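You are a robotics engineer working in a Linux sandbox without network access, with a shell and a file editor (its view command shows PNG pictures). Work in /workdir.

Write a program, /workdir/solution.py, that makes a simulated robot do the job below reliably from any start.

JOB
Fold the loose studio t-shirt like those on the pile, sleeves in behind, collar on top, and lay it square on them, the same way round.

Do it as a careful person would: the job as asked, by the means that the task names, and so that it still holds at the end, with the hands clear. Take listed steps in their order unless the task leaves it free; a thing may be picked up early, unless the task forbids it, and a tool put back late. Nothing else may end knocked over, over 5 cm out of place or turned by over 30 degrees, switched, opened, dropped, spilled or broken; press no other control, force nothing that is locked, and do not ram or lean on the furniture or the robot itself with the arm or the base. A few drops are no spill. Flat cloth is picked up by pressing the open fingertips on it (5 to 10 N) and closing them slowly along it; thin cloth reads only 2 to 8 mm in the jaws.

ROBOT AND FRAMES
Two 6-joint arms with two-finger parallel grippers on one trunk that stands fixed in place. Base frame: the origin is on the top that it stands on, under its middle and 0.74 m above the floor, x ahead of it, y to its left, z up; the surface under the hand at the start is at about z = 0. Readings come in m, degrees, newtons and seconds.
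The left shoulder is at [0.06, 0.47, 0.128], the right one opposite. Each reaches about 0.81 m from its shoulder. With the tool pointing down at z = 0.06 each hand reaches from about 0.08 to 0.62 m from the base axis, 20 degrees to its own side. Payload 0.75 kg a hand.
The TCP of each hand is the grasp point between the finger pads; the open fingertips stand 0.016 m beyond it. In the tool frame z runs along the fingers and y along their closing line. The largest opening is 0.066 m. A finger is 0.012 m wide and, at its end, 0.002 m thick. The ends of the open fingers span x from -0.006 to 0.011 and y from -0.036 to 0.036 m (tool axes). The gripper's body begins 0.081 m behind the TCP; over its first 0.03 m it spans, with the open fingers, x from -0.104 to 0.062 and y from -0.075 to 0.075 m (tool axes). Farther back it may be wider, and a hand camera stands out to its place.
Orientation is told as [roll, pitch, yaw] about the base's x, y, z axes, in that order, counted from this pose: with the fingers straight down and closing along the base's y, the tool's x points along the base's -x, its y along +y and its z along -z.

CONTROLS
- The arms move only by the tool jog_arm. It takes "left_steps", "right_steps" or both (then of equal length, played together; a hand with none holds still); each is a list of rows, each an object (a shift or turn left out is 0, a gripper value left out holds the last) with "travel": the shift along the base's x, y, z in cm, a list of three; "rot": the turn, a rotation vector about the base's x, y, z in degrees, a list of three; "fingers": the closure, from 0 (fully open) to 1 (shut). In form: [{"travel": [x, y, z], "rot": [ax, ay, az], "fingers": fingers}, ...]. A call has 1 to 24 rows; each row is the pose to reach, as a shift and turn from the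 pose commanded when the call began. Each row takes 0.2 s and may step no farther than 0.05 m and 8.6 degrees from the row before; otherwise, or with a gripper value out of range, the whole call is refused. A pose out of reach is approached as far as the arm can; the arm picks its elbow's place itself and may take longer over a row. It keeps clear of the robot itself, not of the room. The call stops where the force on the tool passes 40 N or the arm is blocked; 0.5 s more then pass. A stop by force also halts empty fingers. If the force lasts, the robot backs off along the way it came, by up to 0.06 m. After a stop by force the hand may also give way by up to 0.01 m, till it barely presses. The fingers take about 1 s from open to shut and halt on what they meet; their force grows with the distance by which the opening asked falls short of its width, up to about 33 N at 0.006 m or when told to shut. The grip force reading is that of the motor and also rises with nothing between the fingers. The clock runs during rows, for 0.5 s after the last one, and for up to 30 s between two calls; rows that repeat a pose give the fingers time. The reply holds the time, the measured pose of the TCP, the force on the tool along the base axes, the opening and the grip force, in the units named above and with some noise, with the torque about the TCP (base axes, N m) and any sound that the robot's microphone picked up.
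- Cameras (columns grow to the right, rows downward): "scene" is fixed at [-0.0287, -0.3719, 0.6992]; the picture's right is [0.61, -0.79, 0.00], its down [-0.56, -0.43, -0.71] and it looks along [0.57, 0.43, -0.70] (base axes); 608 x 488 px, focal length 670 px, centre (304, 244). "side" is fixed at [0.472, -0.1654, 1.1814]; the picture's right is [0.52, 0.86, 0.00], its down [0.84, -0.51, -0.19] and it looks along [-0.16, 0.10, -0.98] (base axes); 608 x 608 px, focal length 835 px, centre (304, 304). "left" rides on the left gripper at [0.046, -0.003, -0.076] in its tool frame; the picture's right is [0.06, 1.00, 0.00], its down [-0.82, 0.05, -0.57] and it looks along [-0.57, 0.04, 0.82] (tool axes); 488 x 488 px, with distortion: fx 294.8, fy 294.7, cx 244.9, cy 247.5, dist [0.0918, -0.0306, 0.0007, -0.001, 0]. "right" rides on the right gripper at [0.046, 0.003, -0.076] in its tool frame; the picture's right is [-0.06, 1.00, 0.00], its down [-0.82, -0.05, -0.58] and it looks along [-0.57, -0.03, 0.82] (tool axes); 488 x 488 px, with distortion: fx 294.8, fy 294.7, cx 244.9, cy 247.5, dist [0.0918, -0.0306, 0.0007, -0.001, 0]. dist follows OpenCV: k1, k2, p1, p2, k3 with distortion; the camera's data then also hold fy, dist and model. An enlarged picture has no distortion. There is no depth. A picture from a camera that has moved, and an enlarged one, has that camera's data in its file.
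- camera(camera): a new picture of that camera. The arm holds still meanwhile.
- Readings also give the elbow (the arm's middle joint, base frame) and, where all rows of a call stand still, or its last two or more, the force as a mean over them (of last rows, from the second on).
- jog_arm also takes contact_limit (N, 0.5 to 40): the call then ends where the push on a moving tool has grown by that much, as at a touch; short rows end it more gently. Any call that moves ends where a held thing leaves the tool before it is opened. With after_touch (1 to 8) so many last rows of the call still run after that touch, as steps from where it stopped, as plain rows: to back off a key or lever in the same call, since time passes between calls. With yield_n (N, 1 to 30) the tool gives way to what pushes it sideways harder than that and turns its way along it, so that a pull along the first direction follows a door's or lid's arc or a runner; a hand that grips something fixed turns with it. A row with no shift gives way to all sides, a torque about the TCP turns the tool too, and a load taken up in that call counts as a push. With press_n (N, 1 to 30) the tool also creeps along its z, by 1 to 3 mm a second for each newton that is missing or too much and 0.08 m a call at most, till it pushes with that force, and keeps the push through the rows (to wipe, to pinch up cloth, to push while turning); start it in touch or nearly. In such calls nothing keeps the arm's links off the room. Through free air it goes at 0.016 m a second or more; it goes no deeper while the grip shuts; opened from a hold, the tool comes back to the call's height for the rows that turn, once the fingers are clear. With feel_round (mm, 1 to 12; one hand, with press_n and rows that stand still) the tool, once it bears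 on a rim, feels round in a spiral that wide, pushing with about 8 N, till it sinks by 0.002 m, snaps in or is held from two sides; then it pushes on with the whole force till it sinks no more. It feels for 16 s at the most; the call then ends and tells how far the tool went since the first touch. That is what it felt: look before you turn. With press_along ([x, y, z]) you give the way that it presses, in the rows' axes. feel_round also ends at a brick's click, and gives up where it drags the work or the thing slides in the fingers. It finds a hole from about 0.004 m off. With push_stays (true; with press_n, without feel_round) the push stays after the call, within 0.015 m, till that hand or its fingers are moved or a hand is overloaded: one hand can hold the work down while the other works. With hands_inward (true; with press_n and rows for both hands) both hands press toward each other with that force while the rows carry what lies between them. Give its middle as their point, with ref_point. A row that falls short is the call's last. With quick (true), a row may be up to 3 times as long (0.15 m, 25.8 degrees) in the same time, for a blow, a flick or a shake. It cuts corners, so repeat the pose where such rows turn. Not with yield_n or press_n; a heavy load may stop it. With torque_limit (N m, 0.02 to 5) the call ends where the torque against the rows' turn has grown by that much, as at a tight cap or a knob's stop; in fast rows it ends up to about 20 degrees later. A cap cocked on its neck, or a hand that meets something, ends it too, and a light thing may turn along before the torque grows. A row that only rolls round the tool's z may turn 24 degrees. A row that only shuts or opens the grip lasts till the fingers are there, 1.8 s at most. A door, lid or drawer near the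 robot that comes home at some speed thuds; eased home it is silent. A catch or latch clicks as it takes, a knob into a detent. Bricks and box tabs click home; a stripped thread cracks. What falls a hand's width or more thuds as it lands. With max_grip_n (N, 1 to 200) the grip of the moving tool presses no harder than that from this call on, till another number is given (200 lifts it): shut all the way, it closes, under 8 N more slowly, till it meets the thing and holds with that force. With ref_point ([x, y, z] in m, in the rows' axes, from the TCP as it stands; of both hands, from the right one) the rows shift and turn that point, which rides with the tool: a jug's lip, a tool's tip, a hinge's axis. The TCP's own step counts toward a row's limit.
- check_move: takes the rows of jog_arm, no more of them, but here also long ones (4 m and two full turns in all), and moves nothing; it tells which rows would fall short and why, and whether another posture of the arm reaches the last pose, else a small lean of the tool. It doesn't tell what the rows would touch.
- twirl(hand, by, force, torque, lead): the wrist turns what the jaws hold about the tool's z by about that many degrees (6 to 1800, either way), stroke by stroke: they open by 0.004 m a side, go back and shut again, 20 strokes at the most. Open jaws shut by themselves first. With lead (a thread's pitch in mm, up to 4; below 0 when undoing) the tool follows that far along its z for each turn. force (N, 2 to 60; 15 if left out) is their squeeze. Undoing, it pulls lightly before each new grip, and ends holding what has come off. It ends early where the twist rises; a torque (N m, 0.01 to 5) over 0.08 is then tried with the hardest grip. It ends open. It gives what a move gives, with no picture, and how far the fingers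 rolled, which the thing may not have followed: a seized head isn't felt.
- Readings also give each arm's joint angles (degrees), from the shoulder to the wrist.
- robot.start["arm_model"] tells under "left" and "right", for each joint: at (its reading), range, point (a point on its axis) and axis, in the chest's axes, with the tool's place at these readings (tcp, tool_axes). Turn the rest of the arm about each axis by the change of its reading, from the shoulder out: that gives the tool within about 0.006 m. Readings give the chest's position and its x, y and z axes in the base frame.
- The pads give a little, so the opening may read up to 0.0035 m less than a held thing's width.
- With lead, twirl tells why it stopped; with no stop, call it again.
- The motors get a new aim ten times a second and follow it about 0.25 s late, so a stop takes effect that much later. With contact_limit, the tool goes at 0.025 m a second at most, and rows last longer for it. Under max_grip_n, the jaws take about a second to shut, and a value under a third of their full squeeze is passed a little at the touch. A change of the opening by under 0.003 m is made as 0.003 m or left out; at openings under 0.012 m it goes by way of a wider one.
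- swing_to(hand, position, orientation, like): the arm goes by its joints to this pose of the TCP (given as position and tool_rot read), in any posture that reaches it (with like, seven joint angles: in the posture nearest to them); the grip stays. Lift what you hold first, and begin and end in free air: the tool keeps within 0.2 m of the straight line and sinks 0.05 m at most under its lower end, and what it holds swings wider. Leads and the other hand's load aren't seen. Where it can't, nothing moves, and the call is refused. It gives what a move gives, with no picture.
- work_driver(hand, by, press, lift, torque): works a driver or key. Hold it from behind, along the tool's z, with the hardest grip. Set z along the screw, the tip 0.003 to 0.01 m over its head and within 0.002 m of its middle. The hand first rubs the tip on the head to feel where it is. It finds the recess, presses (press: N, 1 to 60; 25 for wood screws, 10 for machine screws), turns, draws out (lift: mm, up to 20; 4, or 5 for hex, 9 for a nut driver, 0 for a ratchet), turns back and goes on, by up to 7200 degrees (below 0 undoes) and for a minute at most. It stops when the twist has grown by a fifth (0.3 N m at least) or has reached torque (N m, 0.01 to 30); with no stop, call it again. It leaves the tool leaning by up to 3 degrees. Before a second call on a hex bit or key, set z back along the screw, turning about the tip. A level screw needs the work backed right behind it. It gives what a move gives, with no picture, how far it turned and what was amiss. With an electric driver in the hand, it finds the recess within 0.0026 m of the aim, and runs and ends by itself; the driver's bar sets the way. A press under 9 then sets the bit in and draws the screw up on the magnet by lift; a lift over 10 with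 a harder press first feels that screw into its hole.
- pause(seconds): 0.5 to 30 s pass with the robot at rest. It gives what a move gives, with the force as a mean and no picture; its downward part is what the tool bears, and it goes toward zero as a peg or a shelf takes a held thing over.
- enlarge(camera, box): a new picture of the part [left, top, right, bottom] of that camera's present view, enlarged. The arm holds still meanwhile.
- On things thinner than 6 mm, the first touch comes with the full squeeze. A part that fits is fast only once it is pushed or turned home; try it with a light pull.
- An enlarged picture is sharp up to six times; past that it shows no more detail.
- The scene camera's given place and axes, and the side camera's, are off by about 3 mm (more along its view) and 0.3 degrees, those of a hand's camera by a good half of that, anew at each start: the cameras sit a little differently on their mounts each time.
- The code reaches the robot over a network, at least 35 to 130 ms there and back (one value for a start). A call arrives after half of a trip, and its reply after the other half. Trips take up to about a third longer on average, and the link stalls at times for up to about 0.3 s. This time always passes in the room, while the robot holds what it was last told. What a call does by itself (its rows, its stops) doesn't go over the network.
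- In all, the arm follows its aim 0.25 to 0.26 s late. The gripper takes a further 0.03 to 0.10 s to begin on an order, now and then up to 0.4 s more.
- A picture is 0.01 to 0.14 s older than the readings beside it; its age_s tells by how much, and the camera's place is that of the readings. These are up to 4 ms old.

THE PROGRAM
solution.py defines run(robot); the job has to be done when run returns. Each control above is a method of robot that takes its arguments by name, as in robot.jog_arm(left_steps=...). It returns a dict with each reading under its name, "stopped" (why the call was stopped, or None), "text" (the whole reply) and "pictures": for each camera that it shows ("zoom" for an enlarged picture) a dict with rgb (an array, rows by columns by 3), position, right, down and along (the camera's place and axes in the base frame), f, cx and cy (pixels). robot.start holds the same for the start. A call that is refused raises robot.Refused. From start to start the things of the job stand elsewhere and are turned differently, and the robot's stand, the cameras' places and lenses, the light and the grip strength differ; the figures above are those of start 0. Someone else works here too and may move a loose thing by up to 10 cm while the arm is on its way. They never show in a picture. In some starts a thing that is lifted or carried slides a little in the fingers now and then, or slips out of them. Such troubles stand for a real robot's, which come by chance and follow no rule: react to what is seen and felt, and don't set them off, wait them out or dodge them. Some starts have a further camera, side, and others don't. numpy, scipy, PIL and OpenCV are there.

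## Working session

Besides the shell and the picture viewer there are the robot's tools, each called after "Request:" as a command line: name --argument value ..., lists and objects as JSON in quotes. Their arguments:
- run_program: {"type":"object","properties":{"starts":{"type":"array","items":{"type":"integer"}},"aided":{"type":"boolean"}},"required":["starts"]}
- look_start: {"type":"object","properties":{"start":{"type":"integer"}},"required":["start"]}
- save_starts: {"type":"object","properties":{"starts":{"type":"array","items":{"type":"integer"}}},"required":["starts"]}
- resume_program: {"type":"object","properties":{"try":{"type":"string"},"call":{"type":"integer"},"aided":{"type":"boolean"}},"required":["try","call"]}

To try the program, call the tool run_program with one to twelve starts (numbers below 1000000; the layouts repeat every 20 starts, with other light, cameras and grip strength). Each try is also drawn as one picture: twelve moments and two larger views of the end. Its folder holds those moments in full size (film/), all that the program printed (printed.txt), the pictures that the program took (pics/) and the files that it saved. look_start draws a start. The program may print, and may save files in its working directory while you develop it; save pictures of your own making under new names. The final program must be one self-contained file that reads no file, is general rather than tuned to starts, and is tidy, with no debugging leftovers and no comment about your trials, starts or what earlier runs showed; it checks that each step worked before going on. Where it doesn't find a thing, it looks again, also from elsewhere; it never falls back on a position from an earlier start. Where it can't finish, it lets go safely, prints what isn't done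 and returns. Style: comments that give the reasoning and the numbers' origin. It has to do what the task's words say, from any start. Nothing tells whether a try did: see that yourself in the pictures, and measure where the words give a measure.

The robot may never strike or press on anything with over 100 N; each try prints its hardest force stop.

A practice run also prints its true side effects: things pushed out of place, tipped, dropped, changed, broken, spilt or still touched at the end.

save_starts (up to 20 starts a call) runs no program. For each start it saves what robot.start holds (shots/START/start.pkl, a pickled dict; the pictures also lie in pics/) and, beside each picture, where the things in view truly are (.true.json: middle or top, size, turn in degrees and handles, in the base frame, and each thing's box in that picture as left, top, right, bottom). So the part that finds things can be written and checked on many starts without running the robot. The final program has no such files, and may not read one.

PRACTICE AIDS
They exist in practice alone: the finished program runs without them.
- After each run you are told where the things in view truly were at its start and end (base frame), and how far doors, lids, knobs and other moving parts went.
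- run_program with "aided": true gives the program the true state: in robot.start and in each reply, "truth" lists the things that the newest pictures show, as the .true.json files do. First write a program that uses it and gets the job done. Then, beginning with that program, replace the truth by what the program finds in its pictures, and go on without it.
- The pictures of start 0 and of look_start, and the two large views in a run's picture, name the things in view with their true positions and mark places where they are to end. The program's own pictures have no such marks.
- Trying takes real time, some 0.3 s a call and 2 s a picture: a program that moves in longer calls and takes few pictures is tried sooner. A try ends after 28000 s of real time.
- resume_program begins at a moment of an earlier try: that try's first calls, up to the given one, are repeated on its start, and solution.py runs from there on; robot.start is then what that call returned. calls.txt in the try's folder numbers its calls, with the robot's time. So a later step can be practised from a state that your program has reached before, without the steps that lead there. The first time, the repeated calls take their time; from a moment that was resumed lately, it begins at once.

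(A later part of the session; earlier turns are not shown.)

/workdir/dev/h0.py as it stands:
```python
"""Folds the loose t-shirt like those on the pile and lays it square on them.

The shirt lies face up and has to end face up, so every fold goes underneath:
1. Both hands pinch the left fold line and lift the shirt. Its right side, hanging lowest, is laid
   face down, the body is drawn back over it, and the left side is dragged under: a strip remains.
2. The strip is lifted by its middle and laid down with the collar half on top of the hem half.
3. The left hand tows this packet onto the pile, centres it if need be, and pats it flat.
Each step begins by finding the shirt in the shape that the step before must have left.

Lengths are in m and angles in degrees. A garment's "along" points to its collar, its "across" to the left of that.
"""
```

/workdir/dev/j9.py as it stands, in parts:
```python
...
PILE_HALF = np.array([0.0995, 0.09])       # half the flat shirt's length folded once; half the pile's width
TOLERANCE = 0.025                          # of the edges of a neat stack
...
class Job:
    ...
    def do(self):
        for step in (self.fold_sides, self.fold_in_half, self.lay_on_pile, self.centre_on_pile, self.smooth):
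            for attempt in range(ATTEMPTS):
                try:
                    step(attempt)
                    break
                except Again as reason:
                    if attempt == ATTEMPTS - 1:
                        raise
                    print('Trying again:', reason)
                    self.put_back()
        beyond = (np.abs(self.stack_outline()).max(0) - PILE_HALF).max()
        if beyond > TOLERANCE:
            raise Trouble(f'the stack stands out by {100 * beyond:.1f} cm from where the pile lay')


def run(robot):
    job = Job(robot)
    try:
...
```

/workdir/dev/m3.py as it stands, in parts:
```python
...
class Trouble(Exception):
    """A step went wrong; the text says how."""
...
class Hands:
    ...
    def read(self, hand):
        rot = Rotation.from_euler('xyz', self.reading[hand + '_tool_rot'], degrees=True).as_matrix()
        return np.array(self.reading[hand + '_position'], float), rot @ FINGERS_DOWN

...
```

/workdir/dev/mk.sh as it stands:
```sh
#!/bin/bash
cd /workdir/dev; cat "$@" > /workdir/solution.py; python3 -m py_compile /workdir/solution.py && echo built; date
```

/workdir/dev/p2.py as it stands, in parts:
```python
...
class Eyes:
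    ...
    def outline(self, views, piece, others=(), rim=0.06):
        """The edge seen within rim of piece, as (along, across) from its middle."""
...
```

```bash
cd /workdir/dev; cat p2.py
```

```text
# ---------------------------------------------------------------- pictures


class Shape:
    """Outline of a garment, symmetric about its length.

    half: its left half as (along, across) in mm about its middle, the collar ahead;
    levels: heights (m) at which its edge runs; give: share by which its size may differ.
    """

    def __init__(self, half, levels, give):
        corners = np.vstack([half, (np.array(half) * [1, -1])[::-1]])
        self.size, self.levels, self.give = np.ptp(corners, axis=0) / 1000, levels, give
        mask = np.zeros((1000, 1000), np.uint8)
        cv2.fillPoly(mask, [np.round((corners[:, ::-1] + 500) * 16).astype(np.int32)], 1, shift=4)
        depth = ndimage.distance_transform_edt
        self.field = np.where(mask, 1 - depth(mask), depth(1 - mask)) / 1000


# Measured in pictures from above. The strip is the flat shirt with its sides folded away.
COLLAR = [(187.5, 63.5), (199.5, 50), (191.5, 39.5), (185.5, 14.5), (185.5, 0)]
FLAT = Shape([(-199.5, 0), (-199.5, 150), (30.5, 151), (32.5, 155), (18.5, 187), (99.5, 238), (113.5, 221.5),
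              (154.5, 144.5)] + COLLAR, [0.002], 0.003)
STRIP = Shape([(-199.5, 0), (-199.5, 83), (178, 83)] + COLLAR, [0.003, 0.012], 0.1)
FOLDED = [(-93, 0), (-91, 60), (-83, 80), (-70, 83), (64, 87), (76, 78), (93, 50), (91, 0)]
PACKET = Shape(FOLDED, [0.007, 0.02], 0.15)
PILE = Shape(FOLDED, [0.018, 0.028], 0.01)
PILE_TOP = 0.041   # two shirts of 0.02 m
STACK = Shape(FOLDED, PILE.levels + [PILE_TOP + z for z in PACKET.levels], 0.01)


class Piece:
    """A shape laid on the top: its middle, the heading of its collar, and its size."""

    def __init__(self, shape, values):
        self.shape, self.values = shape, np.array(values, float)
        x, y, self.heading, self.length, self.width = values
        self.centre = np.array([x, y, 0.0])
        self.along, self.across = axes(self.heading)

    def at(self, along, across, z=0.0):
        return self.centre + along * self.along + across * self.across + z * UP

    def local(self, points):
        return (points - self.centre) @ np.array([self.along, self.across]).T

    def distance(self, points):
        """Of points from the outline; above 0 outside."""
        cells = self.local(points) * self.shape.size / [self.length, self.width] * 1000 + 500
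        return ndimage.map_coordinates(self.shape.field, cells.T, order=1, mode='nearest')

    def passing(self, place, rays):
        """How far outside the piece rays from place pass."""
        return np.min([self.distance(meet(place, rays, z)) for z in self.shape.levels], 0)


def meet(place, rays, z):
    """Where rays from place meet the level z."""
    return place + rays * ((z - place[2]) / np.minimum(rays[:, 2:], -0.01))


class View:
    """One picture: what is cloth in it, and rays (camera axes) to the cloth's edge and to its printed dots."""

    def __init__(self, camera, picture, angles):
        self.camera, self.angles = camera, angles
        self.place = np.array(picture['position'], float)
        self.axes = np.array([picture[k] for k in ('right', 'down', 'along')], float).T
        self.lens = np.array([[picture['f'], 0, picture['cx'] - 0.5],
                              [0, picture.get('fy', picture['f']), picture['cy'] - 0.5], [0, 0, 1]])
        self.dist = np.array(picture.get('dist', np.zeros(5)), float)
        smooth = cv2.GaussianBlur(picture['rgb'].astype(np.float32), (0, 0), 1.0)
        # White balance on the brightest third of the picture that is not cloth: the top and the walls.
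        light = np.where(smooth[..., 2] > 1.35 * smooth[..., 0], 0, smooth.sum(2))
        colour = smooth / np.median(smooth[light >= np.percentile(light[light > 0], 60)], axis=0)
        red, blue = colour[..., 0], colour[..., 2]
        # Relative to that white the cloth has red 0.4 and blue 0.85; the robot stays under 0.4 in all.
        cloth = (blue - red > 0.16) & (blue > 1.35 * red)
        dark = (colour.max(2) < 0.42) & (blue - red < 0.1)
        hidden = ndimage.binary_dilation(dark, np.ones((9, 9)), border_value=1)
        patches = cv2.findContours(cloth.astype(np.uint8), cv2.RETR_EXTERNAL, cv2.CHAIN_APPROX_NONE)[0]
        patches = [c for c in patches if cv2.contourArea(c) > 150]
        filled = cv2.drawContours(np.zeros(cloth.shape, np.uint8), patches, -1, 1, -1)
        self.evidence = np.where(hidden, 0, 2.0 * filled - 1)      # 1 cloth, -1 bare, 0 not seen
        edge = np.vstack([np.zeros((0, 2), int)] + [c[::6, 0] for c in patches])
        self.edge = self.rays(edge[~hidden[edge[:, 1], edge[:, 0]]])
        self.dots = self.rays(np.argwhere((filled > 0) & ~hidden & (red > blue) & (red > 0.5))[:, ::-1])

    def rays(self, pixels):
        flat = cv2.undistortPoints(pixels[:, None].astype(float), self.lens, self.dist)[:, 0] if len(pixels) else pixels
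        return np.c_[flat, np.ones(len(flat))]

    def sample(self, points):
        """The evidence at points given in the camera's axes."""
        ahead = points[:, 2] > 0.7 * np.hypot(points[:, 0], points[:, 1])    # the lens model holds no wider
        values = np.zeros(len(points))
        if ahead.any():
            pixels = cv2.projectPoints(points[ahead], np.zeros(3), np.zeros(3), self.lens, self.dist)[0][:, 0]
            values[ahead] = ndimage.map_coordinates(self.evidence, pixels.T[::-1], order=0)
        return values


def grid(x_range, y_range, cell):
    x, y = np.meshgrid(np.arange(*x_range, cell), np.arange(*y_range, cell), indexing='ij')
    return np.stack([x, y, 0 * x], -1)


class Eyes:
    """Finds garments in pictures, and from the flat shirt's outline how far off the cameras are."""

    # Spread of a camera's errors: turn (degrees) and shift (m) on its mount, then the joints' bias.
    FIXED = np.array([0.3] * 3 + [0.003] * 3)
    CARRIED = np.array([0.2] * 3 + [0.002] * 3 + [1.2, 1.2, 2.0, 3.5, 2.5, 3.5])
    PLAY = 0.4     # degrees by which a hand's camera differs from one posture to the next

    def __init__(self, robot, hands):
        self.robot, self.hands = robot, hands
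        self.spread = {c: self.CARRIED if c in HANDS else self.FIXED for c in robot.start['pictures']}
        self.error = {c: 0 * s for c, s in self.spread.items()}
        self.fixed = [c for c in self.spread if c not in HANDS]
        self.rest = {h: hands.angles(h) for h in HANDS}

    def view(self, camera, reply):
        return View(camera, reply['pictures'][camera], self.hands.angles(camera) if camera in HANDS else None)

    def look(self, *cameras):
        return [self.view(c, self.robot.camera(camera=c)) for c in cameras]

    def stand(self, view, error=None):
        """True place and axes of a view's camera."""
        error = self.error[view.camera] if error is None else error
        place, frame = view.place + view.axes @ error[3:6], view.axes @ turn(error[:3])
        if view.camera in HANDS:
            spin, shift = self.hands.arm[view.camera].misread(view.angles, error[6:])
            place, frame = spin @ place + shift, spin @ frame
        return place, frame

    def misses(self, view, pieces, error=None):
        """For each of the pieces, how far outside it the edge seen in a view runs."""
        place, frame = self.stand(view, error)
        return np.array([p.passing(place, view.edge @ frame.T) for p in pieces])

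    def search(self, shape, views, headings, others=()):
        """The place that suits shape best anywhere on the top, or None if none shows a quarter of it."""
        cell, reach = 0.006, shape.size.max() * 0.6 + 0.03
        top = grid((-0.3, 1.0), (-0.8, 0.8), cell)
        points = top.reshape(-1, 3)
        seen = np.zeros(len(points))
        for view in views:
            place, frame = self.stand(view)
            seen += view.sample((points + shape.levels[-1] * UP - place) @ frame)
        for other in others:
            seen[other.distance(points) < 0.01] = 0
        seen = np.sign(seen).reshape(top.shape[:2]).astype(np.float32)
        patch = grid((-reach, reach), (-reach, reach), cell)
        best, found = 0.25, None
        for heading in headings:
            # Cloth counts for it inside the outline, and against it in a rim of 0.025 m around.
            d = Piece(shape, [0, 0, heading, *shape.size]).distance(patch.reshape(-1, 3)).reshape(patch.shape[:2])
            weights = ((d < 0) * 1.0 - ((d >= 0) & (d < 0.025))).astype(np.float32)
            scores = cv2.matchTemplate(seen, weights, cv2.TM_CCORR) / np.abs(weights).sum()
            if scores.max() > best:
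                corner = top[np.unravel_index(scores.argmax(), scores.shape)]
                best, found = scores.max(), Piece(shape, [*(corner[:2] + reach), heading, *shape.size])
        return found

    def fit(self, views, pieces, others=(), cameras=(), doubt=(0.05, 0.05, 20)):
        """pieces, moved so that they give the edges seen; the cameras named are set right too.

        Edges nearer to one of the others are left out. doubt is how far off the pieces' x, y and heading may be.
        """
        own = [self.misses(v, [*pieces, *others]).argmin(0) < len(pieces) for v in views]
        spread = [np.r_[doubt, p.shape.give * p.shape.size] for p in pieces]
        spread += [self.spread[c] for c in cameras]
        spread += [np.full(2, self.PLAY if v.camera in HANDS else 0) for v in views]
        cuts = np.cumsum([len(s) for s in spread])

        def unpack(x):
            parts = iter(np.split(x * np.concatenate(spread), cuts))
            moved = [Piece(p.shape, p.values + next(parts)) for p in pieces]
            errors = {**self.error, **{c: next(parts) for c in cameras}}
            return moved, errors, [np.r_[errors[v.camera][:2] + next(parts), errors[v.camera][2:]] for v in views]

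        def residuals(x, scale):
            moved, errors, per_view = unpack(x)
            d = np.concatenate([self.misses(v, moved, e).min(0)[mine] for v, e, mine in zip(views, per_view, own)])
            # The joints' biases largely cancel at the TCP, which is off by some 0.005 m only.
            tips = [self.hands.arm[h].chain(q + errors[h][6:])[0] - self.hands.arm[h].chain(q)[0]
                    for h, q in self.rest.items() if h in cameras]
            # An edge is good to about 0.003 m; what lies much farther off than scale is something else.
            return np.r_[d / np.sqrt(1 + (d / scale) ** 2) / 0.003, np.ravel(tips) / 0.005, x]
        x = np.concatenate([np.zeros(5 * len(pieces))] + [self.error[c] / self.spread[c] for c in cameras]
                           + [np.zeros(2 * len(views))])
        for scale in (0.03, 0.008):
            # The unknowns are shifted from zero so that the solver's relative steps have a useful size.
            x = optimize.least_squares(lambda y: residuals(y - 100, scale), x + 100, diff_step=1e-4,
                                       ftol=1e-4, max_nfev=30).x - 100
        pieces, self.error, _ = unpack(x)
        self.hands.bias = {h: self.error[h][6:] for h in HANDS}
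        return pieces

    def printed(self, views, piece):
        """Middle of the printed dots on piece, from its own middle (base axes), or None if none show."""
        points = []
        for view in views:
            place, frame = self.stand(view)
            points.append(meet(place, view.dots @ frame.T, piece.shape.levels[-1]))
        points = np.vstack(points)
        points = points[piece.distance(points) < 0]
        return points.mean(0) - piece.centre if len(points) > 10 else None

    def outline(self, views, piece, others=(), rim=0.06):
        """The edge seen within rim of piece, as (along, across) from its middle."""
        points = []
        for view in views:
            place, frame = self.stand(view)
            d = self.misses(view, [piece, *others])
            rays = view.edge[(d.argmin(0) == 0) & (d[0] < rim)] @ frame.T
            # A ray grazes the piece at the level where it comes nearest to it.
            spots = np.array([meet(place, rays, z) for z in piece.shape.levels])
            points.append(spots[np.argmin([piece.distance(s) for s in spots], 0), np.arange(len(rays))])
        return piece.local(np.vstack(points))

    def aim(self, view, piece):
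        """First guess at a wrist's bias: the one that lays the view's outline best on piece."""
        def cost(error):
            return np.minimum(np.abs(self.misses(view, [piece], error)), 0.04).sum()
        steps = range(-8, 9, 2)
        self.error[view.camera] = min((np.r_[np.zeros(9), a, b, c] for a in steps for b in steps for c in (-5, 0, 5)),
                                      key=cost)

    def agreement(self, views, piece, others=(), unseen=0):
        """Share of the outline seen around piece that runs within 0.012 m of it; unseen if too little shows."""
        d = np.hstack([self.misses(v, [piece, *others]) for v in views])
        own = d[0][(d.argmin(0) == 0) & (d[0] < 0.1)]
        return np.mean(np.abs(own) < 0.012) if len(own) > 15 else unseen

    def find(self, shape, views, headings, others=()):
        piece = self.search(shape, views, headings, others)
        return piece and self.fit(views, [piece], others)[0]
```

```bash
cd /workdir/dev; cat dbg1.py; cat ../runs/077_start6066/printed.txt | tail -30; ls ../runs/077_start6066/ ../runs/077_start6066/pics | tail -40; cat uv.py; cat seq.py; cat es.py
```

```text
# ===== practice only =====
import pickle, time
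np.set_printoptions(precision=4, suppress=True, linewidth=200)
LOG = open('log.txt', 'w'); DUMP = []; TR = {}
def log(*a): print(*a, file=LOG, flush=True)
def say(*a): print(*a); log(*a)
def mm(*a): return np.round(1000 * np.hstack(a)).astype(int)
def wrapm(cls, name, after):
    f = getattr(cls, name)
    def g(self, *a, **k):
        r = f(self, *a, **k); after(self, r, *a, **k); return r
    setattr(cls, name, g)
def _send(b, r, rows, **o):
    n = [l for l in b.reading['text'].split('\n') if not l.startswith(('left_', 'right_', 'chest', 'clock', 'left joints', 'right joints', 'stops so far', 'hardest press', 'stopped in'))]
    if b.reading['stopped'] or (n and not o): say('NOTE %.1f' % b.reading['clock'], str(b.reading['stopped'])[:80], str(n)[:150])
def _move(b, r, *ways, **k):
    log('t=%.1f' % b.reading['clock'], *[f"{h} {mm(p)} err={mm(b.tip(h)[0] - p)} w={b.width(h)} q={b.angles(h).round()}" for h, (p, _) in ways[-1].items()])
def _view(e, v, camera, reply):
    for t in reply.get('truth', []):
        if 'own_corners' in t: TR['shirt'] = t
        elif t.get('size', [0])[0] == 0.18 and t['centre'][2] > 0.02: TR['pile'] = t
    import sys
    f = sys._getframe(); tag = None
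    while f and not tag:
        n = f.f_code.co_name
        if n in ('find_shirt', 'find_pile', 'take', 'stack_outline'): tag = {'stack_outline': 'inspect'}.get(n, n)
        if n == 'find_fold': tag = 'strip' if f.f_locals['laid'].shape is STRIP else 'packet'
        f = f.f_back
    DUMP.append(dict(tag=tag, camera=camera, angles=v.angles, clock=e.hands.reading['clock'], error=dict(e.error), truth=reply.get('truth'), pic={k: x for k, x in reply['pictures'][camera].items() if k != 'rgb'}))
    pickle.dump(DUMP, open('dump.pkl', 'wb'))
def tpile():
    t = TR['pile']; return Piece(PILE, [*t['centre'][:2], (t['yaw'] + 180) % 180 - 90, 0.199, 0.18])
def rel(p, q): return np.array([(np.array(q) - p.centre) @ p.along, (np.array(q) - p.centre) @ p.across])
def tshirt(p):
    if 'shirt' not in TR: return ''
    T = TR['shirt']; return 'top %d box %s own %s neck %s' % (1000 * T['top_z'], ''.join(str(mm(rel(p, q))) for q in T['corners']), ''.join(str(mm(rel(p, q))) for q in T['own_corners']), mm(rel(p, T['neck'])))
def desc(p): return '(%d %d) %.1f L %d W %d' % (*mm(p.centre[:2]), p.heading, *mm(p.length, p.width))
def dpile(p): return '' if 'pile' not in TR else 'err %s %.1f' % (mm(rel(tpile(), p.centre)), p.heading - tpile().heading)
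wrapm(Hands, 'send', _send); wrapm(Hands, 'move', _move); wrapm(Eyes, 'view', _view)
wrapm(Hands, 'pinch', lambda b, r, g, *a: (say('pinch', *[b.width(h) for h in g]), log('   tips', *[mm(b.tip(h)[0] - g[h][0]) for h in g])))
_ag = Eyes.agreement
wrapm(Eyes, 'agreement', lambda e, r, v, p, *a, **k: log('agree %.2f' % r, [(x.camera, round(float(_ag(e, [x], p, *a)), 2)) for x in v]))
wrapm(Job, 'find_shirt', lambda j, r: log('shirt', desc(r), tshirt(r), *[j.hands.bias[h].round(1) for h in HANDS]))
wrapm(Job, 'find_pile', lambda j, r, s: (log('pile', desc(j.pile), dpile(j.pile)), TR.update(p0=j.pile, t0='pile' in TR and tpile())))
wrapm(Job, 'find_fold', lambda j, r, *a: (say('S' if r[0].shape is STRIP else 'P', *mm(r[0].length, r[0].width)), log('   ', desc(r[0]), tshirt(r[0]))))
def _inspect(j, r, *a):
    say('seen', mm(r[:, 0].min(), r[:, 0].max(), r[:, 1].max(), r[:, 1].min()))
    if 'pile' in TR and TR.get('t0'):
        log('    pile', dpile(j.pile), 'truly moved', mm(rel(TR['t0'], tpile().centre)), '%.0f' % (tpile().heading - TR['t0'].heading), 'in true pile frame:', tshirt(tpile()))
wrapm(Job, 'stack_outline', _inspect)
wrapm(Arm, 'grip', lambda a, r, tip, heading: log('grip', mm(tip), round(r[0] - heading), r[1]))
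LAY = np.array([(0.431, -0.164), (0.427, -0.1), (0.302, -0.11), (0.431, -0.099), (0.379, -0.144), (0.42, -0.084), (0.32, -0.099), (0.412, -0.194), (0.369, -0.095), (0.426, -0.149), (0.42, -0.146), (0.427, -0.15), (0.37, -0.194), (0.398, -0.153), (0.392, -0.082), (0.349, -0.095), (0.35, -0.132), (0.423, -0.089), (0.457, -0.147), (0.433, -0.141)])
def layout(robot):
    T = [t for t in robot.start.get('truth', []) if 'own_corners' in t]
    return int(np.argmin(np.linalg.norm(LAY - T[0]['centre'][:2], axis=1))) if T else -1
def vary(k): pass
_run = run
def run(robot):
    import traceback
    try: import os, re; vary(int((re.findall(r'start(\d+)', os.getcwd()) or [0])[0])); _run(robot)
    except Exception: t = traceback.format_exc(); log(t); print('CRASH', t[-250:])
pinch 0.0037 0.004
S 383 161
pinch 0.0085 0.0085
P 182 237
pinch 0.0073
seen [-103   87  118 -102]
seen [-103   86  105 -101]
007_left.json
007_left.png
010_left.json
010_left.png
012_left.json
012_left.png
016_scene.json
016_scene.png
017_side.json
017_side.png
038_left.json
038_left.png
039_scene.json
039_scene.png
040_side.json
040_side.png
042_right.json
042_right.png
046_scene.json
046_scene.png
047_side.json
047_side.png
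065_left.json
065_left.png
066_scene.json
066_scene.png
067_side.json
067_side.png
069_right.json
069_right.png
072_left.json
072_left.png
075_scene.json
075_scene.png
076_side.json
076_side.png
091_left.json
091_left.png
098_left.json
098_left.png
# uv.py RUN starts : last look of an unaided run; the arm's bias is fitted on earlier looks with the TRUE shirt and pile places
import sys, os, importlib.util
from common import *
open('/workdir/dev/_mp.py','w').write(open('/workdir/dev/m2.py').read()+open('/workdir/dev/p2.py').read())
spec=importlib.util.spec_from_file_location('sol','/workdir/dev/_mp.py'); S=importlib.util.module_from_spec(spec); spec.loader.exec_module(S)
pre=sys.argv[1]; starts=sys.argv[2].split(','); n=int(os.environ.get('N',400)); half=0.15; per=int(os.environ.get('PER',4))
NECK={}
if os.path.exists('ends.txt'):
    for l in open('ends.txt'):
        a=l.split()
        if a: NECK[a[0]]=np.array(a[1:],float).reshape(-1,2)
def one(s):
    d=f'/workdir/runs/{pre}_start{s}'; fs=sorted(glob.glob(d+'/pics/*.png'),key=lambda f:int(os.path.basename(f).split('_')[0]))
    st,sh,pls=load(int(s)%20); t=pls[-1]; pile=S.Piece(S.PILE,[*t['centre'][:2],(t['yaw']+180)%180-90,*S.PILE.size])
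    o,u,_=frame(sh); shirt=S.Piece(S.FLAT,[*(o+0.1995*u),S.heading_of(u),*S.FLAT.size])
    class R: start=st
    H=S.Hands(R); E=S.Eyes(R,H); p0=st['pictures']['left']; tcp,rot=H.read('left'); A=np.array([p0[k] for k in ('right','down','along')]).T
    mR=rot.T@A; mp=rot.T@(np.array(p0['position'])-tcp)
    def view(f):
        p=loadpic(f); r=np.array([p[k] for k in ('right','down','along')]).T@mR.T; c=p['position']-r@mp; q=H.angles('left')
        for w in S.between({0:(tcp,rot)},{0:(c,r)},0.02): q=H.arm['left'].follow(q,*w[0])
        return S.View('left',p,q)
    sc=[i for i,f in enumerate(fs) if 'scene' in f]; early=[f for f in fs[:sc[2]] if 'left' in f]
    bare=[f for f in fs[sc[-2]:sc[-1]] if 'left' in f][-1:]; last=[f for f in fs if 'left' in f][-1]
    V=[view(f) for f in early+bare]; E.aim(V[1],shirt)
    E.fit(V,[shirt,pile],cameras=['left'],doubt=(2e-4,2e-4,0.05)); E.fit(V,[shirt,pile],cameras=['left'],doubt=(2e-4,2e-4,0.05))
    w=view(last); pl,fr=E.stand(w); p=loadpic(last); p.update(position=pl,right=fr[:,0],down=fr[:,1],along=fr[:,2])
    im=ortho(p,pile.centre[:2],pile.along[:2],pile.across[:2],(-half,half),(-half,half),2*half/n,0.055)[:n,:n,::-1].copy()
    im=np.clip(im*(225/np.percentile(im,90)),0,255).astype(np.uint8)
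    px=lambda a,b:(int(n/2-b*n/2/half),int(n/2-a*n/2/half))
    cv2.rectangle(im,px(0.0995,0.09),px(-0.0995,-0.09),(0,200,0),1); cv2.rectangle(im,px(0.1245,0.115),px(-0.1245,-0.115),(0,0,255),1)
    txt=''
    if s in NECK:
        q=pile.local(np.c_[NECK[s],np.zeros(len(NECK[s]))]); cv2.circle(im,px(*q[1]),4,(0,255,255),2); txt='true middle, neck %s'%np.round(1000*q).astype(int).tolist()
    to=pile.local(pl[None])[0]; to=0.03*to/np.linalg.norm(to); cv2.arrowedLine(im,(35,n-35),(int(35-to[1]*900),int(n-35-to[0]*900)),(0,0,255),1)
    cv2.putText(im,f'{s} tilt {np.degrees(np.arccos(S.unit(pl-pile.at(0,0,0.055))[2])):.0f}',(4,16),0,0.55,(0,0,255),1)
    o=E.outline([w],S.Piece(S.STACK,pile.values),rim=0.15)
    return im,f"{s} outline back/front/left/right {np.round(1000*np.array([o[:,0].min(),o[:,0].max(),o[:,1].max(),o[:,1].min()])).astype(int)} {txt}"
from multiprocessing import Pool
with Pool(4) as P: out=P.map(one,starts)
ims=[a for a,_ in out]; print('\n'.join(b for _,b in out))
while len(ims)%per: ims.append(ims[0]*0)
cv2.imwrite('/workdir/view/m.png',np.vstack([np.hstack(ims[i:i+per]) for i in range(0,len(ims),per)]))
# seq.py RUN starts: strip, packet and the looks at the stack, cropped
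import sys
from common import *
rows=[]
for s in sys.argv[2].split(','):
    d=f'/workdir/runs/{sys.argv[1]}_start{s}'; fs=sorted(glob.glob(d+'/pics/*.png'),key=lambda f:int(os.path.basename(f).split('_')[0]))
    k=max(i for i,f in enumerate(fs) if 'scene' in f); L=[f for f in fs[k:] if 'left' in f]; R=[f for f in fs if 'right' in f][-2:]
    row=[]
    for f in R+L[:1]+L[-1:]:
        im=cv2.imread(f); b=(im[...,0].astype(int)-im[...,2]>30); n,l,st,c=cv2.connectedComponentsWithStats(b.astype(np.uint8))
        k=1+np.argmin([np.linalg.norm(c[i]-[244,230])-min(st[i,4],8000)*0.02 for i in range(1,n)]); x,y=c[k]
        w=300 if f==R[0] else 240
        im=cv2.resize(cv2.getRectSubPix(im,(w,w),(float(x),float(y))),(400,400),interpolation=cv2.INTER_CUBIC)[::-1,::-1]
        im=np.clip(im*(225/np.percentile(im,90)),0,255).astype(np.uint8).copy(); cv2.putText(im,s+' '+os.path.basename(f),(4,16),0,0.5,(0,0,255),1); row.append(im)
    rows.append(np.hstack(row))
cv2.imwrite('/workdir/view/m.png',np.vstack(rows))
# es.py RUN starts: the stack in the last film frame (scene camera), enlarged
import sys, glob, cv2, numpy as np
ims=[]
for s in sys.argv[2].split(','):
    f=sorted(glob.glob(f'/workdir/runs/{sys.argv[1]}_start{s}/film/*.png'))[-1]
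    im=cv2.imread(f); b=(im[...,0].astype(int)-im[...,2]>22)&(im[...,0]>70); n,l,st,c=cv2.connectedComponentsWithStats(b.astype(np.uint8))
    k=1+np.argmax(st[1:,4]); x,y=c[k]
    im=cv2.resize(cv2.getRectSubPix(im,(220,190),(float(x),float(y))),(440,380),interpolation=cv2.INTER_CUBIC)
    im=np.clip(im*(225/np.percentile(im,90)),0,255).astype(np.uint8).copy(); cv2.putText(im,s,(4,16),0,0.5,(0,0,255),1); ims.append(im)
while len(ims)%4: ims.append(ims[0]*0)
cv2.imwrite('/workdir/view/m.png',np.vstack([np.hstack(ims[i:i+4]) for i in range(0,len(ims),4)]))
```

```bash
cd /workdir/dev; python3 - <<'E'
import cv2,numpy as np,glob
d='/workdir/runs/077_start6066/'
ims=[cv2.imread(d+'pics/'+n) for n in ('069_right.png','091_left.png','098_left.png')]
f=sorted(glob.glob(d+'film/*.png'))[-1]
ims.append(cv2.resize(cv2.imread(f),(608,488)))
cv2.imwrite('/workdir/view/m.png',np.hstack(ims))
E
tail -12 ../runs/077_start6066/log.txt
```

```text
t=102.2 left [125 318  60] err=[1 3 1] w=0.007 q=[ 65. -12. 136.   1.  77.  73.]
t=104.2 left [116 336  70] err=[ 1  3 -1] w=0.0498 q=[ 66. -12. 136.   1.  83.  74.]
t=105.2 left [116 336 120] err=[1 3 0] w=0.0498 q=[ 66. -12. 127.   1.  99.  74.]
t=109.3 left [-93 359 241] err=[ 8 -3  0] w=0.0658 q=[167. -14. 108. -24. 119. 143.] right [ 300 -330  220] err=[ 2  1 -2] w=0.0658 q=[ 28. -14. 103.   6.  94. -10.]
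seen [-103   87  118 -102]
    pile err [4 0] -2.5 truly moved [0 1] 0 in true pile frame: top 76 box [ 53 101][-68  68][ -91 -106][  91 -115] own [59 -9][ 99 -79][14  6][ 42 103] neck [ 81 -48]
grip [152 266  41] -10 -12
t=113.9 left [187 310 141] err=[-11   1   0] w=0.0498 q=[ 46. -13. 120.   7.  94.  44.]
t=124.2 left [196 231 101] err=[2 1 1] w=0.0498 q=[ 52.  -4. 117.  10.  77.  48.]
t=127.9 left [-93 359 241] err=[ 9 -3  1] w=0.0658 q=[167. -13. 108. -25. 120. 143.] right [ 300 -330  220] err=[-1 -2  0] w=0.0658 q=[ 28. -14. 103.   6.  95. -10.]
seen [-103   86  105 -101]
    pile err [4 0] -2.5 truly moved [0 1] 0 in true pile frame: top 76 box [ 53 101][-68  68][ -92 -107][  91 -115] own [59 -9][ 99 -79][14  6][ 42 103] neck [ 81 -48]
```

View /workdir/view/m.png

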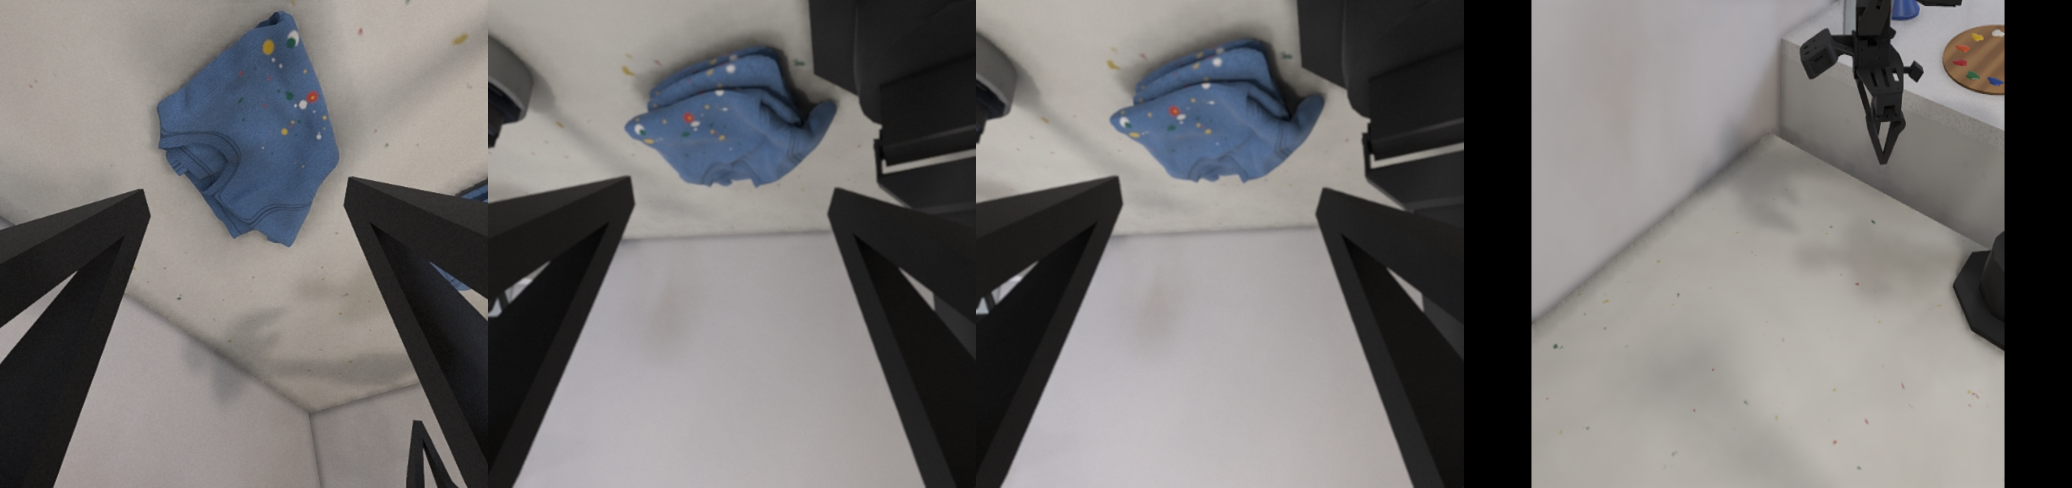

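```bash
cd /workdir/dev; cp j9.py j11.py; python3 - <<'E'
s=open('j11.py').read()
s=s.replace("""        if beyond > TOLERANCE:
            raise Trouble(f'the stack stands out by {100 * beyond:.1f} cm from where the pile lay')
""","""        if beyond > TOLERANCE:
            raise Trouble(f'the stack stands out by {100 * beyond:.1f} cm from where the pile lay')
        # What has come out of the folds droops on the pile and may not show in the stack's outline.
        if self.fold.width > 2 * PILE_HALF[1] + TOLERANCE:
            raise Trouble(f'the shirt was folded {100 * self.fold.width:.1f} cm wide: a sleeve or flap lies open')
""")
open('j11.py','w').write(s)
E
diff j9.py j11.py; ./mk.sh h0.py m3.py p2.py j11.py; awk 'length>120' ../solution.py; cp ../solution.py final_078.py
```

```text
365a366,368
>         # What has come out of the folds droops on the pile and may not show in the stack's outline.
>         if self.fold.width > 2 * PILE_HALF[1] + TOLERANCE:
>             raise Trouble(f'the shirt was folded {100 * self.fold.width:.1f} cm wide: a sleeve or flap lies open')
built
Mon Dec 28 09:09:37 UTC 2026
```

Request:
run_program --starts '[7000,7022,7043,7065,7086,7107,7128,7150,7171,7193,7215,7237]'

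```text
start 7000: the program ran to its end; ended at 158 s after 102 calls; force stops 0; side effects: none; picture: runs/078_start7000/film.png
truly, at the start (base frame, m): blue studio t-shirt middle [0.431, -0.164, 0.002], its own corners (two of the hem, then the upper outer ends) [[0.192, -0.079, 0.002], [0.279, -0.367, 0.002], [0.595, -0.355, 0.003], [0.462, 0.086, 0.003]], the middle of its top edge [0.604, -0.112, 0.002], 100% lying open; folded blue t-shirt middle [0.231, 0.238, 0.03], turned -111.0 degrees; folded blue t-shirt middle [0.231, 0.229, 0.01], turned -114.0 degrees
truly, at the end (base frame, m): blue studio t-shirt middle [0.216, 0.245, 0.054], its own corners (two of the hem, then the upper outer ends) [[0.31, 0.233, 0.044], [0.299, 0.164, 0.047], [0.256, 0.295, 0.059], [0.234, 0.19, 0.063]], the middle of its top edge [0.297, 0.198, 0.049], 25% lying open; folded blue t-shirt middle [0.231, 0.238, 0.03], turned -111.0 degrees; folded blue t-shirt middle [0.231, 0.229, 0.01], turned -114.0 degrees

start 7022: the program ran to its end; ended at 128 s after 81 calls; force stops 0; side effects: none; picture: runs/078_start7022/film.png
truly, at the start (base frame, m): blue studio t-shirt middle [0.302, -0.11, 0.002], its own corners (two of the hem, then the upper outer ends) [[0.106, 0.053, 0.002], [0.088, -0.248, 0.002], [0.388, -0.346, 0.003], [0.417, 0.113, 0.003]], the middle of its top edge [0.482, -0.121, 0.002], 100% lying open; folded blue t-shirt middle [0.308, 0.332, 0.03], turned -111.0 degrees; folded blue t-shirt middle [0.307, 0.323, 0.01], turned -113.0 degrees
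truly, at the end (base frame, m): blue studio t-shirt middle [0.3, 0.338, 0.052], its own corners (two of the hem, then the upper outer ends) [[0.41, 0.341, 0.061], [0.378, 0.255, 0.052], [0.34, 0.354, 0.049], [0.318, 0.29, 0.055]], the middle of its top edge [0.383, 0.3, 0.048], 28% lying open; folded blue t-shirt middle [0.308, 0.332, 0.03], turned -111.0 degrees; folded blue t-shirt middle [0.307, 0.323, 0.01], turned -113.0 degrees

start 7043: the program ran to its end; ended at 120 s after 79 calls; force stops 0; side effects: none; picture: runs/078_start7043/film.png
truly, at the start (base frame, m): blue studio t-shirt middle [0.431, -0.099, 0.002], its own corners (two of the hem, then the upper outer ends) [[0.215, 0.037, 0.002], [0.237, -0.264, 0.002], [0.548, -0.321, 0.003], [0.515, 0.138, 0.003]], the middle of its top edge [0.61, -0.085, 0.002], 100% lying open; folded blue t-shirt middle [0.255, 0.233, 0.03], turned -102.0 degrees; folded blue t-shirt middle [0.257, 0.225, 0.01], turned -104.0 degrees
truly, at the end (base frame, m): blue studio t-shirt middle [0.247, 0.234, 0.053], its own corners (two of the hem, then the upper outer ends) [[0.343, 0.238, 0.043], [0.337, 0.181, 0.052], [0.275, 0.281, 0.059], [0.273, 0.181, 0.064]], the middle of its top edge [0.335, 0.205, 0.056], 26% lying open; folded blue t-shirt middle [0.255, 0.233, 0.03], turned -102.0 degrees; folded blue t-shirt middle [0.257, 0.225, 0.01], turned -104.0 degrees

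start 7065: the program ran to its end; ended at 117 s after 81 calls; force stops 0; side effects: none; picture: runs/078_start7065/film.png
truly, at the start (base frame, m): blue studio t-shirt middle [0.42, -0.084, 0.002], its own corners (two of the hem, then the upper outer ends) [[0.2, 0.045, 0.002], [0.232, -0.255, 0.002], [0.544, -0.302, 0.003], [0.496, 0.156, 0.003]], the middle of its top edge [0.599, -0.065, 0.002], 100% lying open; folded blue t-shirt middle [0.248, 0.261, 0.03], turned -86.0 degrees; folded blue t-shirt middle [0.255, 0.255, 0.01], turned -89.0 degrees
truly, at the end (base frame, m): blue studio t-shirt middle [0.245, 0.266, 0.053], its own corners (two of the hem, then the upper outer ends) [[0.345, 0.314, 0.047], [0.355, 0.232, 0.049], [0.246, 0.328, 0.059], [0.283, 0.217, 0.06]], the middle of its top edge [0.336, 0.258, 0.048], 26% lying open; folded blue t-shirt middle [0.248, 0.261, 0.03], turned -86.0 degrees; folded blue t-shirt middle [0.255, 0.255, 0.01], turned -89.0 degrees; measuring jug middle [0.538, -0.72, 0.243], turned -90.0 degrees

start 7086: the program ran to its end; ended at 124 s after 81 calls; force stops 0; side effects: none; picture: runs/078_start7086/film.png
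truly, at the start (base frame, m): blue studio t-shirt middle [0.32, -0.099, 0.002], its own corners (two of the hem, then the upper outer ends) [[0.107, 0.04, 0.002], [0.124, -0.261, 0.003], [0.434, -0.323, 0.003], [0.407, 0.137, 0.003]], the middle of its top edge [0.5, -0.088, 0.002], 100% lying open; folded blue t-shirt middle [0.148, 0.265, 0.03], turned -81.0 degrees; folded blue t-shirt middle [0.155, 0.263, 0.01], turned -84.0 degrees
truly, at the end (base frame, m): blue studio t-shirt middle [0.141, 0.273, 0.053], its own corners (two of the hem, then the upper outer ends) [[0.242, 0.31, 0.047], [0.247, 0.25, 0.05], [0.146, 0.33, 0.059], [0.176, 0.23, 0.057]], the middle of its top edge [0.235, 0.276, 0.05], 26% lying open; folded blue t-shirt middle [0.148, 0.265, 0.03], turned -81.0 degrees; folded blue t-shirt middle [0.155, 0.263, 0.01], turned -84.0 degrees

start 7107: the program ran to its end; ended at 149 s after 102 calls; force stops 0; side effects: none; picture: runs/078_start7107/film.png
truly, at the start (base frame, m): blue studio t-shirt middle [0.412, -0.194, 0.002], its own corners (two of the hem, then the upper outer ends) [[0.19, -0.07, 0.002], [0.227, -0.369, 0.002], [0.54, -0.41, 0.003], [0.483, 0.046, 0.003]], the middle of its top edge [0.591, -0.172, 0.002], 100% lying open; folded blue t-shirt middle [0.419, 0.239, 0.03], turned -92.0 degrees; folded blue t-shirt middle [0.425, 0.232, 0.01], turned -95.0 degrees
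truly, at the end (base frame, m): blue studio t-shirt middle [0.409, 0.241, 0.052], its own corners (two of the hem, then the upper outer ends) [[0.513, 0.253, 0.057], [0.515, 0.199, 0.05], [0.431, 0.292, 0.056], [0.433, 0.181, 0.057]], the middle of its top edge [0.495, 0.235, 0.051], 27% lying open; folded blue t-shirt middle [0.419, 0.24, 0.03], turned -92.0 degrees; folded blue t-shirt middle [0.425, 0.232, 0.01], turned -95.0 degrees

start 7128: the program ran to its end; ended at 125 s after 81 calls; force stops 0; side effects: none; picture: runs/078_start7128/film.png
truly, at the start (base frame, m): blue studio t-shirt middle [0.369, -0.095, 0.002], its own corners (two of the hem, then the upper outer ends) [[0.148, 0.03, 0.002], [0.183, -0.269, 0.002], [0.496, -0.312, 0.003], [0.442, 0.145, 0.003]], the middle of its top edge [0.548, -0.074, 0.002], 100% lying open; folded blue t-shirt middle [0.274, 0.321, 0.03], turned -95.0 degrees; folded blue t-shirt middle [0.279, 0.314, 0.01], turned -97.0 degrees
truly, at the end (base frame, m): blue studio t-shirt middle [0.264, 0.318, 0.053], its own corners (two of the hem, then the upper outer ends) [[0.372, 0.326, 0.055], [0.365, 0.281, 0.05], [0.299, 0.341, 0.051], [0.282, 0.269, 0.056]], the middle of its top edge [0.354, 0.311, 0.058], 27% lying open; folded blue t-shirt middle [0.274, 0.321, 0.03], turned -95.0 degrees; folded blue t-shirt middle [0.279, 0.314, 0.01], turned -97.0 degrees

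start 7150: the program ran to its end; ended at 145 s after 102 calls; force stops 0; side effects: none; picture: runs/078_start7150/film.png
truly, at the start (base frame, m): blue studio t-shirt middle [0.42, -0.146, 0.002], its own corners (two of the hem, then the upper outer ends) [[0.193, -0.032, 0.002], [0.242, -0.328, 0.002], [0.557, -0.357, 0.003], [0.481, 0.097, 0.003]], the middle of its top edge [0.597, -0.116, 0.002], 100% lying open; folded blue t-shirt middle [0.24, 0.257, 0.03], turned -55.0 degrees; folded blue t-shirt middle [0.247, 0.251, 0.01], turned -58.0 degrees
truly, at the end (base frame, m): blue studio t-shirt middle [0.229, 0.255, 0.053], its own corners (two of the hem, then the upper outer ends) [[0.277, 0.365, 0.052], [0.323, 0.307, 0.049], [0.204, 0.301, 0.061], [0.283, 0.221, 0.057]], the middle of its top edge [0.309, 0.294, 0.052], 26% lying open; folded blue t-shirt middle [0.24, 0.257, 0.03], turned -55.0 degrees; folded blue t-shirt middle [0.247, 0.251, 0.01], turned -58.0 degrees

start 7171: the program ran to its end; ended at 143 s after 102 calls; force stops 0; side effects: none; picture: runs/078_start7171/film.png
truly, at the start (base frame, m): blue studio t-shirt middle [0.427, -0.15, 0.002], its own corners (two of the hem, then the upper outer ends) [[0.212, -0.014, 0.002], [0.233, -0.314, 0.003], [0.544, -0.372, 0.003], [0.512, 0.087, 0.003]], the middle of its top edge [0.607, -0.137, 0.002], 100% lying open; folded blue t-shirt middle [0.325, 0.23, 0.03], turned -65.0 degrees; folded blue t-shirt middle [0.332, 0.229, 0.01], turned -67.0 degrees; measuring jug middle [0.588, -0.82, 0.243], turned -90.0 degrees
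truly, at the end (base frame, m): blue studio t-shirt middle [0.312, 0.227, 0.054], its own corners (two of the hem, then the upper outer ends) [[0.389, 0.305, 0.057], [0.433, 0.23, 0.049], [0.292, 0.278, 0.061], [0.361, 0.198, 0.055]], the middle of its top edge [0.392, 0.264, 0.047], 26% lying open; folded blue t-shirt middle [0.325, 0.23, 0.03], turned -65.0 degrees; folded blue t-shirt middle [0.332, 0.229, 0.01], turned -67.0 degrees

start 7193: the program ran to its end; ended at 150 s after 102 calls; force stops 0; side effects: none; picture: runs/078_start7193/film.png
truly, at the start (base frame, m): blue studio t-shirt middle [0.398, -0.153, 0.002], its own corners (two of the hem, then the upper outer ends) [[0.187, -0.01, 0.002], [0.199, -0.311, 0.002], [0.507, -0.379, 0.003], [0.49, 0.081, 0.003]], the middle of its top edge [0.578, -0.146, 0.002], 100% lying open; folded blue t-shirt middle [0.223, 0.242, 0.03], turned -113.0 degrees; folded blue t-shirt middle [0.222, 0.233, 0.01], turned -116.0 degrees
truly, at the end (base frame, m): blue studio t-shirt middle [0.207, 0.237, 0.053], its own corners (two of the hem, then the upper outer ends) [[0.325, 0.234, 0.062], [0.3, 0.167, 0.052], [0.23, 0.295, 0.059], [0.215, 0.186, 0.057]], the middle of its top edge [0.291, 0.221, 0.057], 27% lying open; folded blue t-shirt middle [0.223, 0.243, 0.03], turned -113.0 degrees; folded blue t-shirt middle [0.222, 0.233, 0.01], turned -116.0 degrees

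start 7215: the program ran to its end; ended at 130 s after 81 calls; force stops 0; side effects: none; picture: runs/078_start7215/film.png
truly, at the start (base frame, m): blue studio t-shirt middle [0.349, -0.095, 0.002], its own corners (two of the hem, then the upper outer ends) [[0.143, 0.054, 0.002], [0.145, -0.247, 0.002], [0.452, -0.324, 0.003], [0.448, 0.136, 0.003]], the middle of its top edge [0.529, -0.093, 0.002], 100% lying open; folded blue t-shirt middle [0.355, 0.353, 0.03], turned -117.0 degrees; folded blue t-shirt middle [0.352, 0.344, 0.01], turned -119.0 degrees
truly, at the end (base frame, m): blue studio t-shirt middle [0.348, 0.356, 0.053], its own corners (two of the hem, then the upper outer ends) [[0.462, 0.34, 0.059], [0.426, 0.268, 0.052], [0.383, 0.363, 0.046], [0.371, 0.32, 0.052]], the middle of its top edge [0.425, 0.317, 0.047], 29% lying open; folded blue t-shirt middle [0.355, 0.353, 0.03], turned -117.0 degrees; folded blue t-shirt middle [0.352, 0.344, 0.01], turned -119.0 degrees

start 7237: the program ran to its end; ended at 125 s after 81 calls; force stops 0; side effects: none; picture: runs/078_start7237/film.png
truly, at the start (base frame, m): blue studio t-shirt middle [0.423, -0.089, 0.002], its own corners (two of the hem, then the upper outer ends) [[0.201, 0.035, 0.002], [0.237, -0.263, 0.002], [0.551, -0.306, 0.003], [0.495, 0.151, 0.003]], the middle of its top edge [0.602, -0.068, 0.002], 100% lying open; folded blue t-shirt middle [0.307, 0.305, 0.03], turned -94.0 degrees; folded blue t-shirt middle [0.312, 0.298, 0.01], turned -96.0 degrees
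truly, at the end (base frame, m): blue studio t-shirt middle [0.298, 0.3, 0.055], its own corners (two of the hem, then the upper outer ends) [[0.4, 0.345, 0.053], [0.401, 0.241, 0.054], [0.315, 0.342, 0.071], [0.322, 0.25, 0.066]], the middle of its top edge [0.384, 0.272, 0.049], 26% lying open; folded blue t-shirt middle [0.307, 0.305, 0.03], turned -94.0 degrees; folded blue t-shirt middle [0.312, 0.298, 0.01], turned -96.0 degrees
```

```bash
cd /workdir/dev; cat >> ends.txt <<'E'
7000 0.216 0.245 0.297 0.198
7022 0.3 0.338 0.383 0.3
7043 0.247 0.234 0.335 0.205
7065 0.245 0.266 0.336 0.258
7086 0.141 0.273 0.235 0.276
7107 0.409 0.241 0.495 0.235
7128 0.264 0.318 0.354 0.311
7150 0.229 0.255 0.309 0.294
7171 0.312 0.227 0.392 0.264
7193 0.207 0.237 0.291 0.221
7215 0.348 0.356 0.425 0.317
7237 0.298 0.3 0.384 0.272
E
cat ../runs/078_start*/printed.txt; OMP_NUM_THREADS=1 python3 uv.py 078 7000,7022,7043,7065,7086,7107,7128,7150,7171,7193,7215,7237
```

```text
7000 outline back/front/left/right [-91  87  92 -87] true middle, neck [[-17, 1], [76, -14]]
7022 outline back/front/left/right [-99  96  96 -98] true middle, neck [[-10, 3], [81, -3]]
7043 outline back/front/left/right [-96  88  83 -92] true middle, neck [[-8, -1], [84, -11]]
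7065 outline back/front/left/right [-96  91  85 -83] true middle, neck [[-3, 5], [88, -9]]
7086 outline back/front/left/right [-98  93  91 -84] true middle, neck [[-6, 9], [88, -3]]
7107 outline back/front/left/right [-98  91  83 -84] true middle, neck [[-10, 2], [76, -1]]
7128 outline back/front/left/right [-95  91  91 -91] true middle, neck [[-10, -4], [81, -3]]
7150 outline back/front/left/right [-103   83   95  -86] true middle, neck [[-10, 5], [78, -9]]
7171 outline back/front/left/right [-91  95  84 -81] true middle, neck [[-13, 3], [75, 2]]
7193 outline back/front/left/right [-95  99  75 -95] true middle, neck [[-13, -11], [71, 7]]
7215 outline back/front/left/right [-99  99  87 -99] true middle, neck [[-8, -1], [79, 0]]
7237 outline back/front/left/right [-92  98  86 -93] true middle, neck [[-9, -6], [79, -28]]
```

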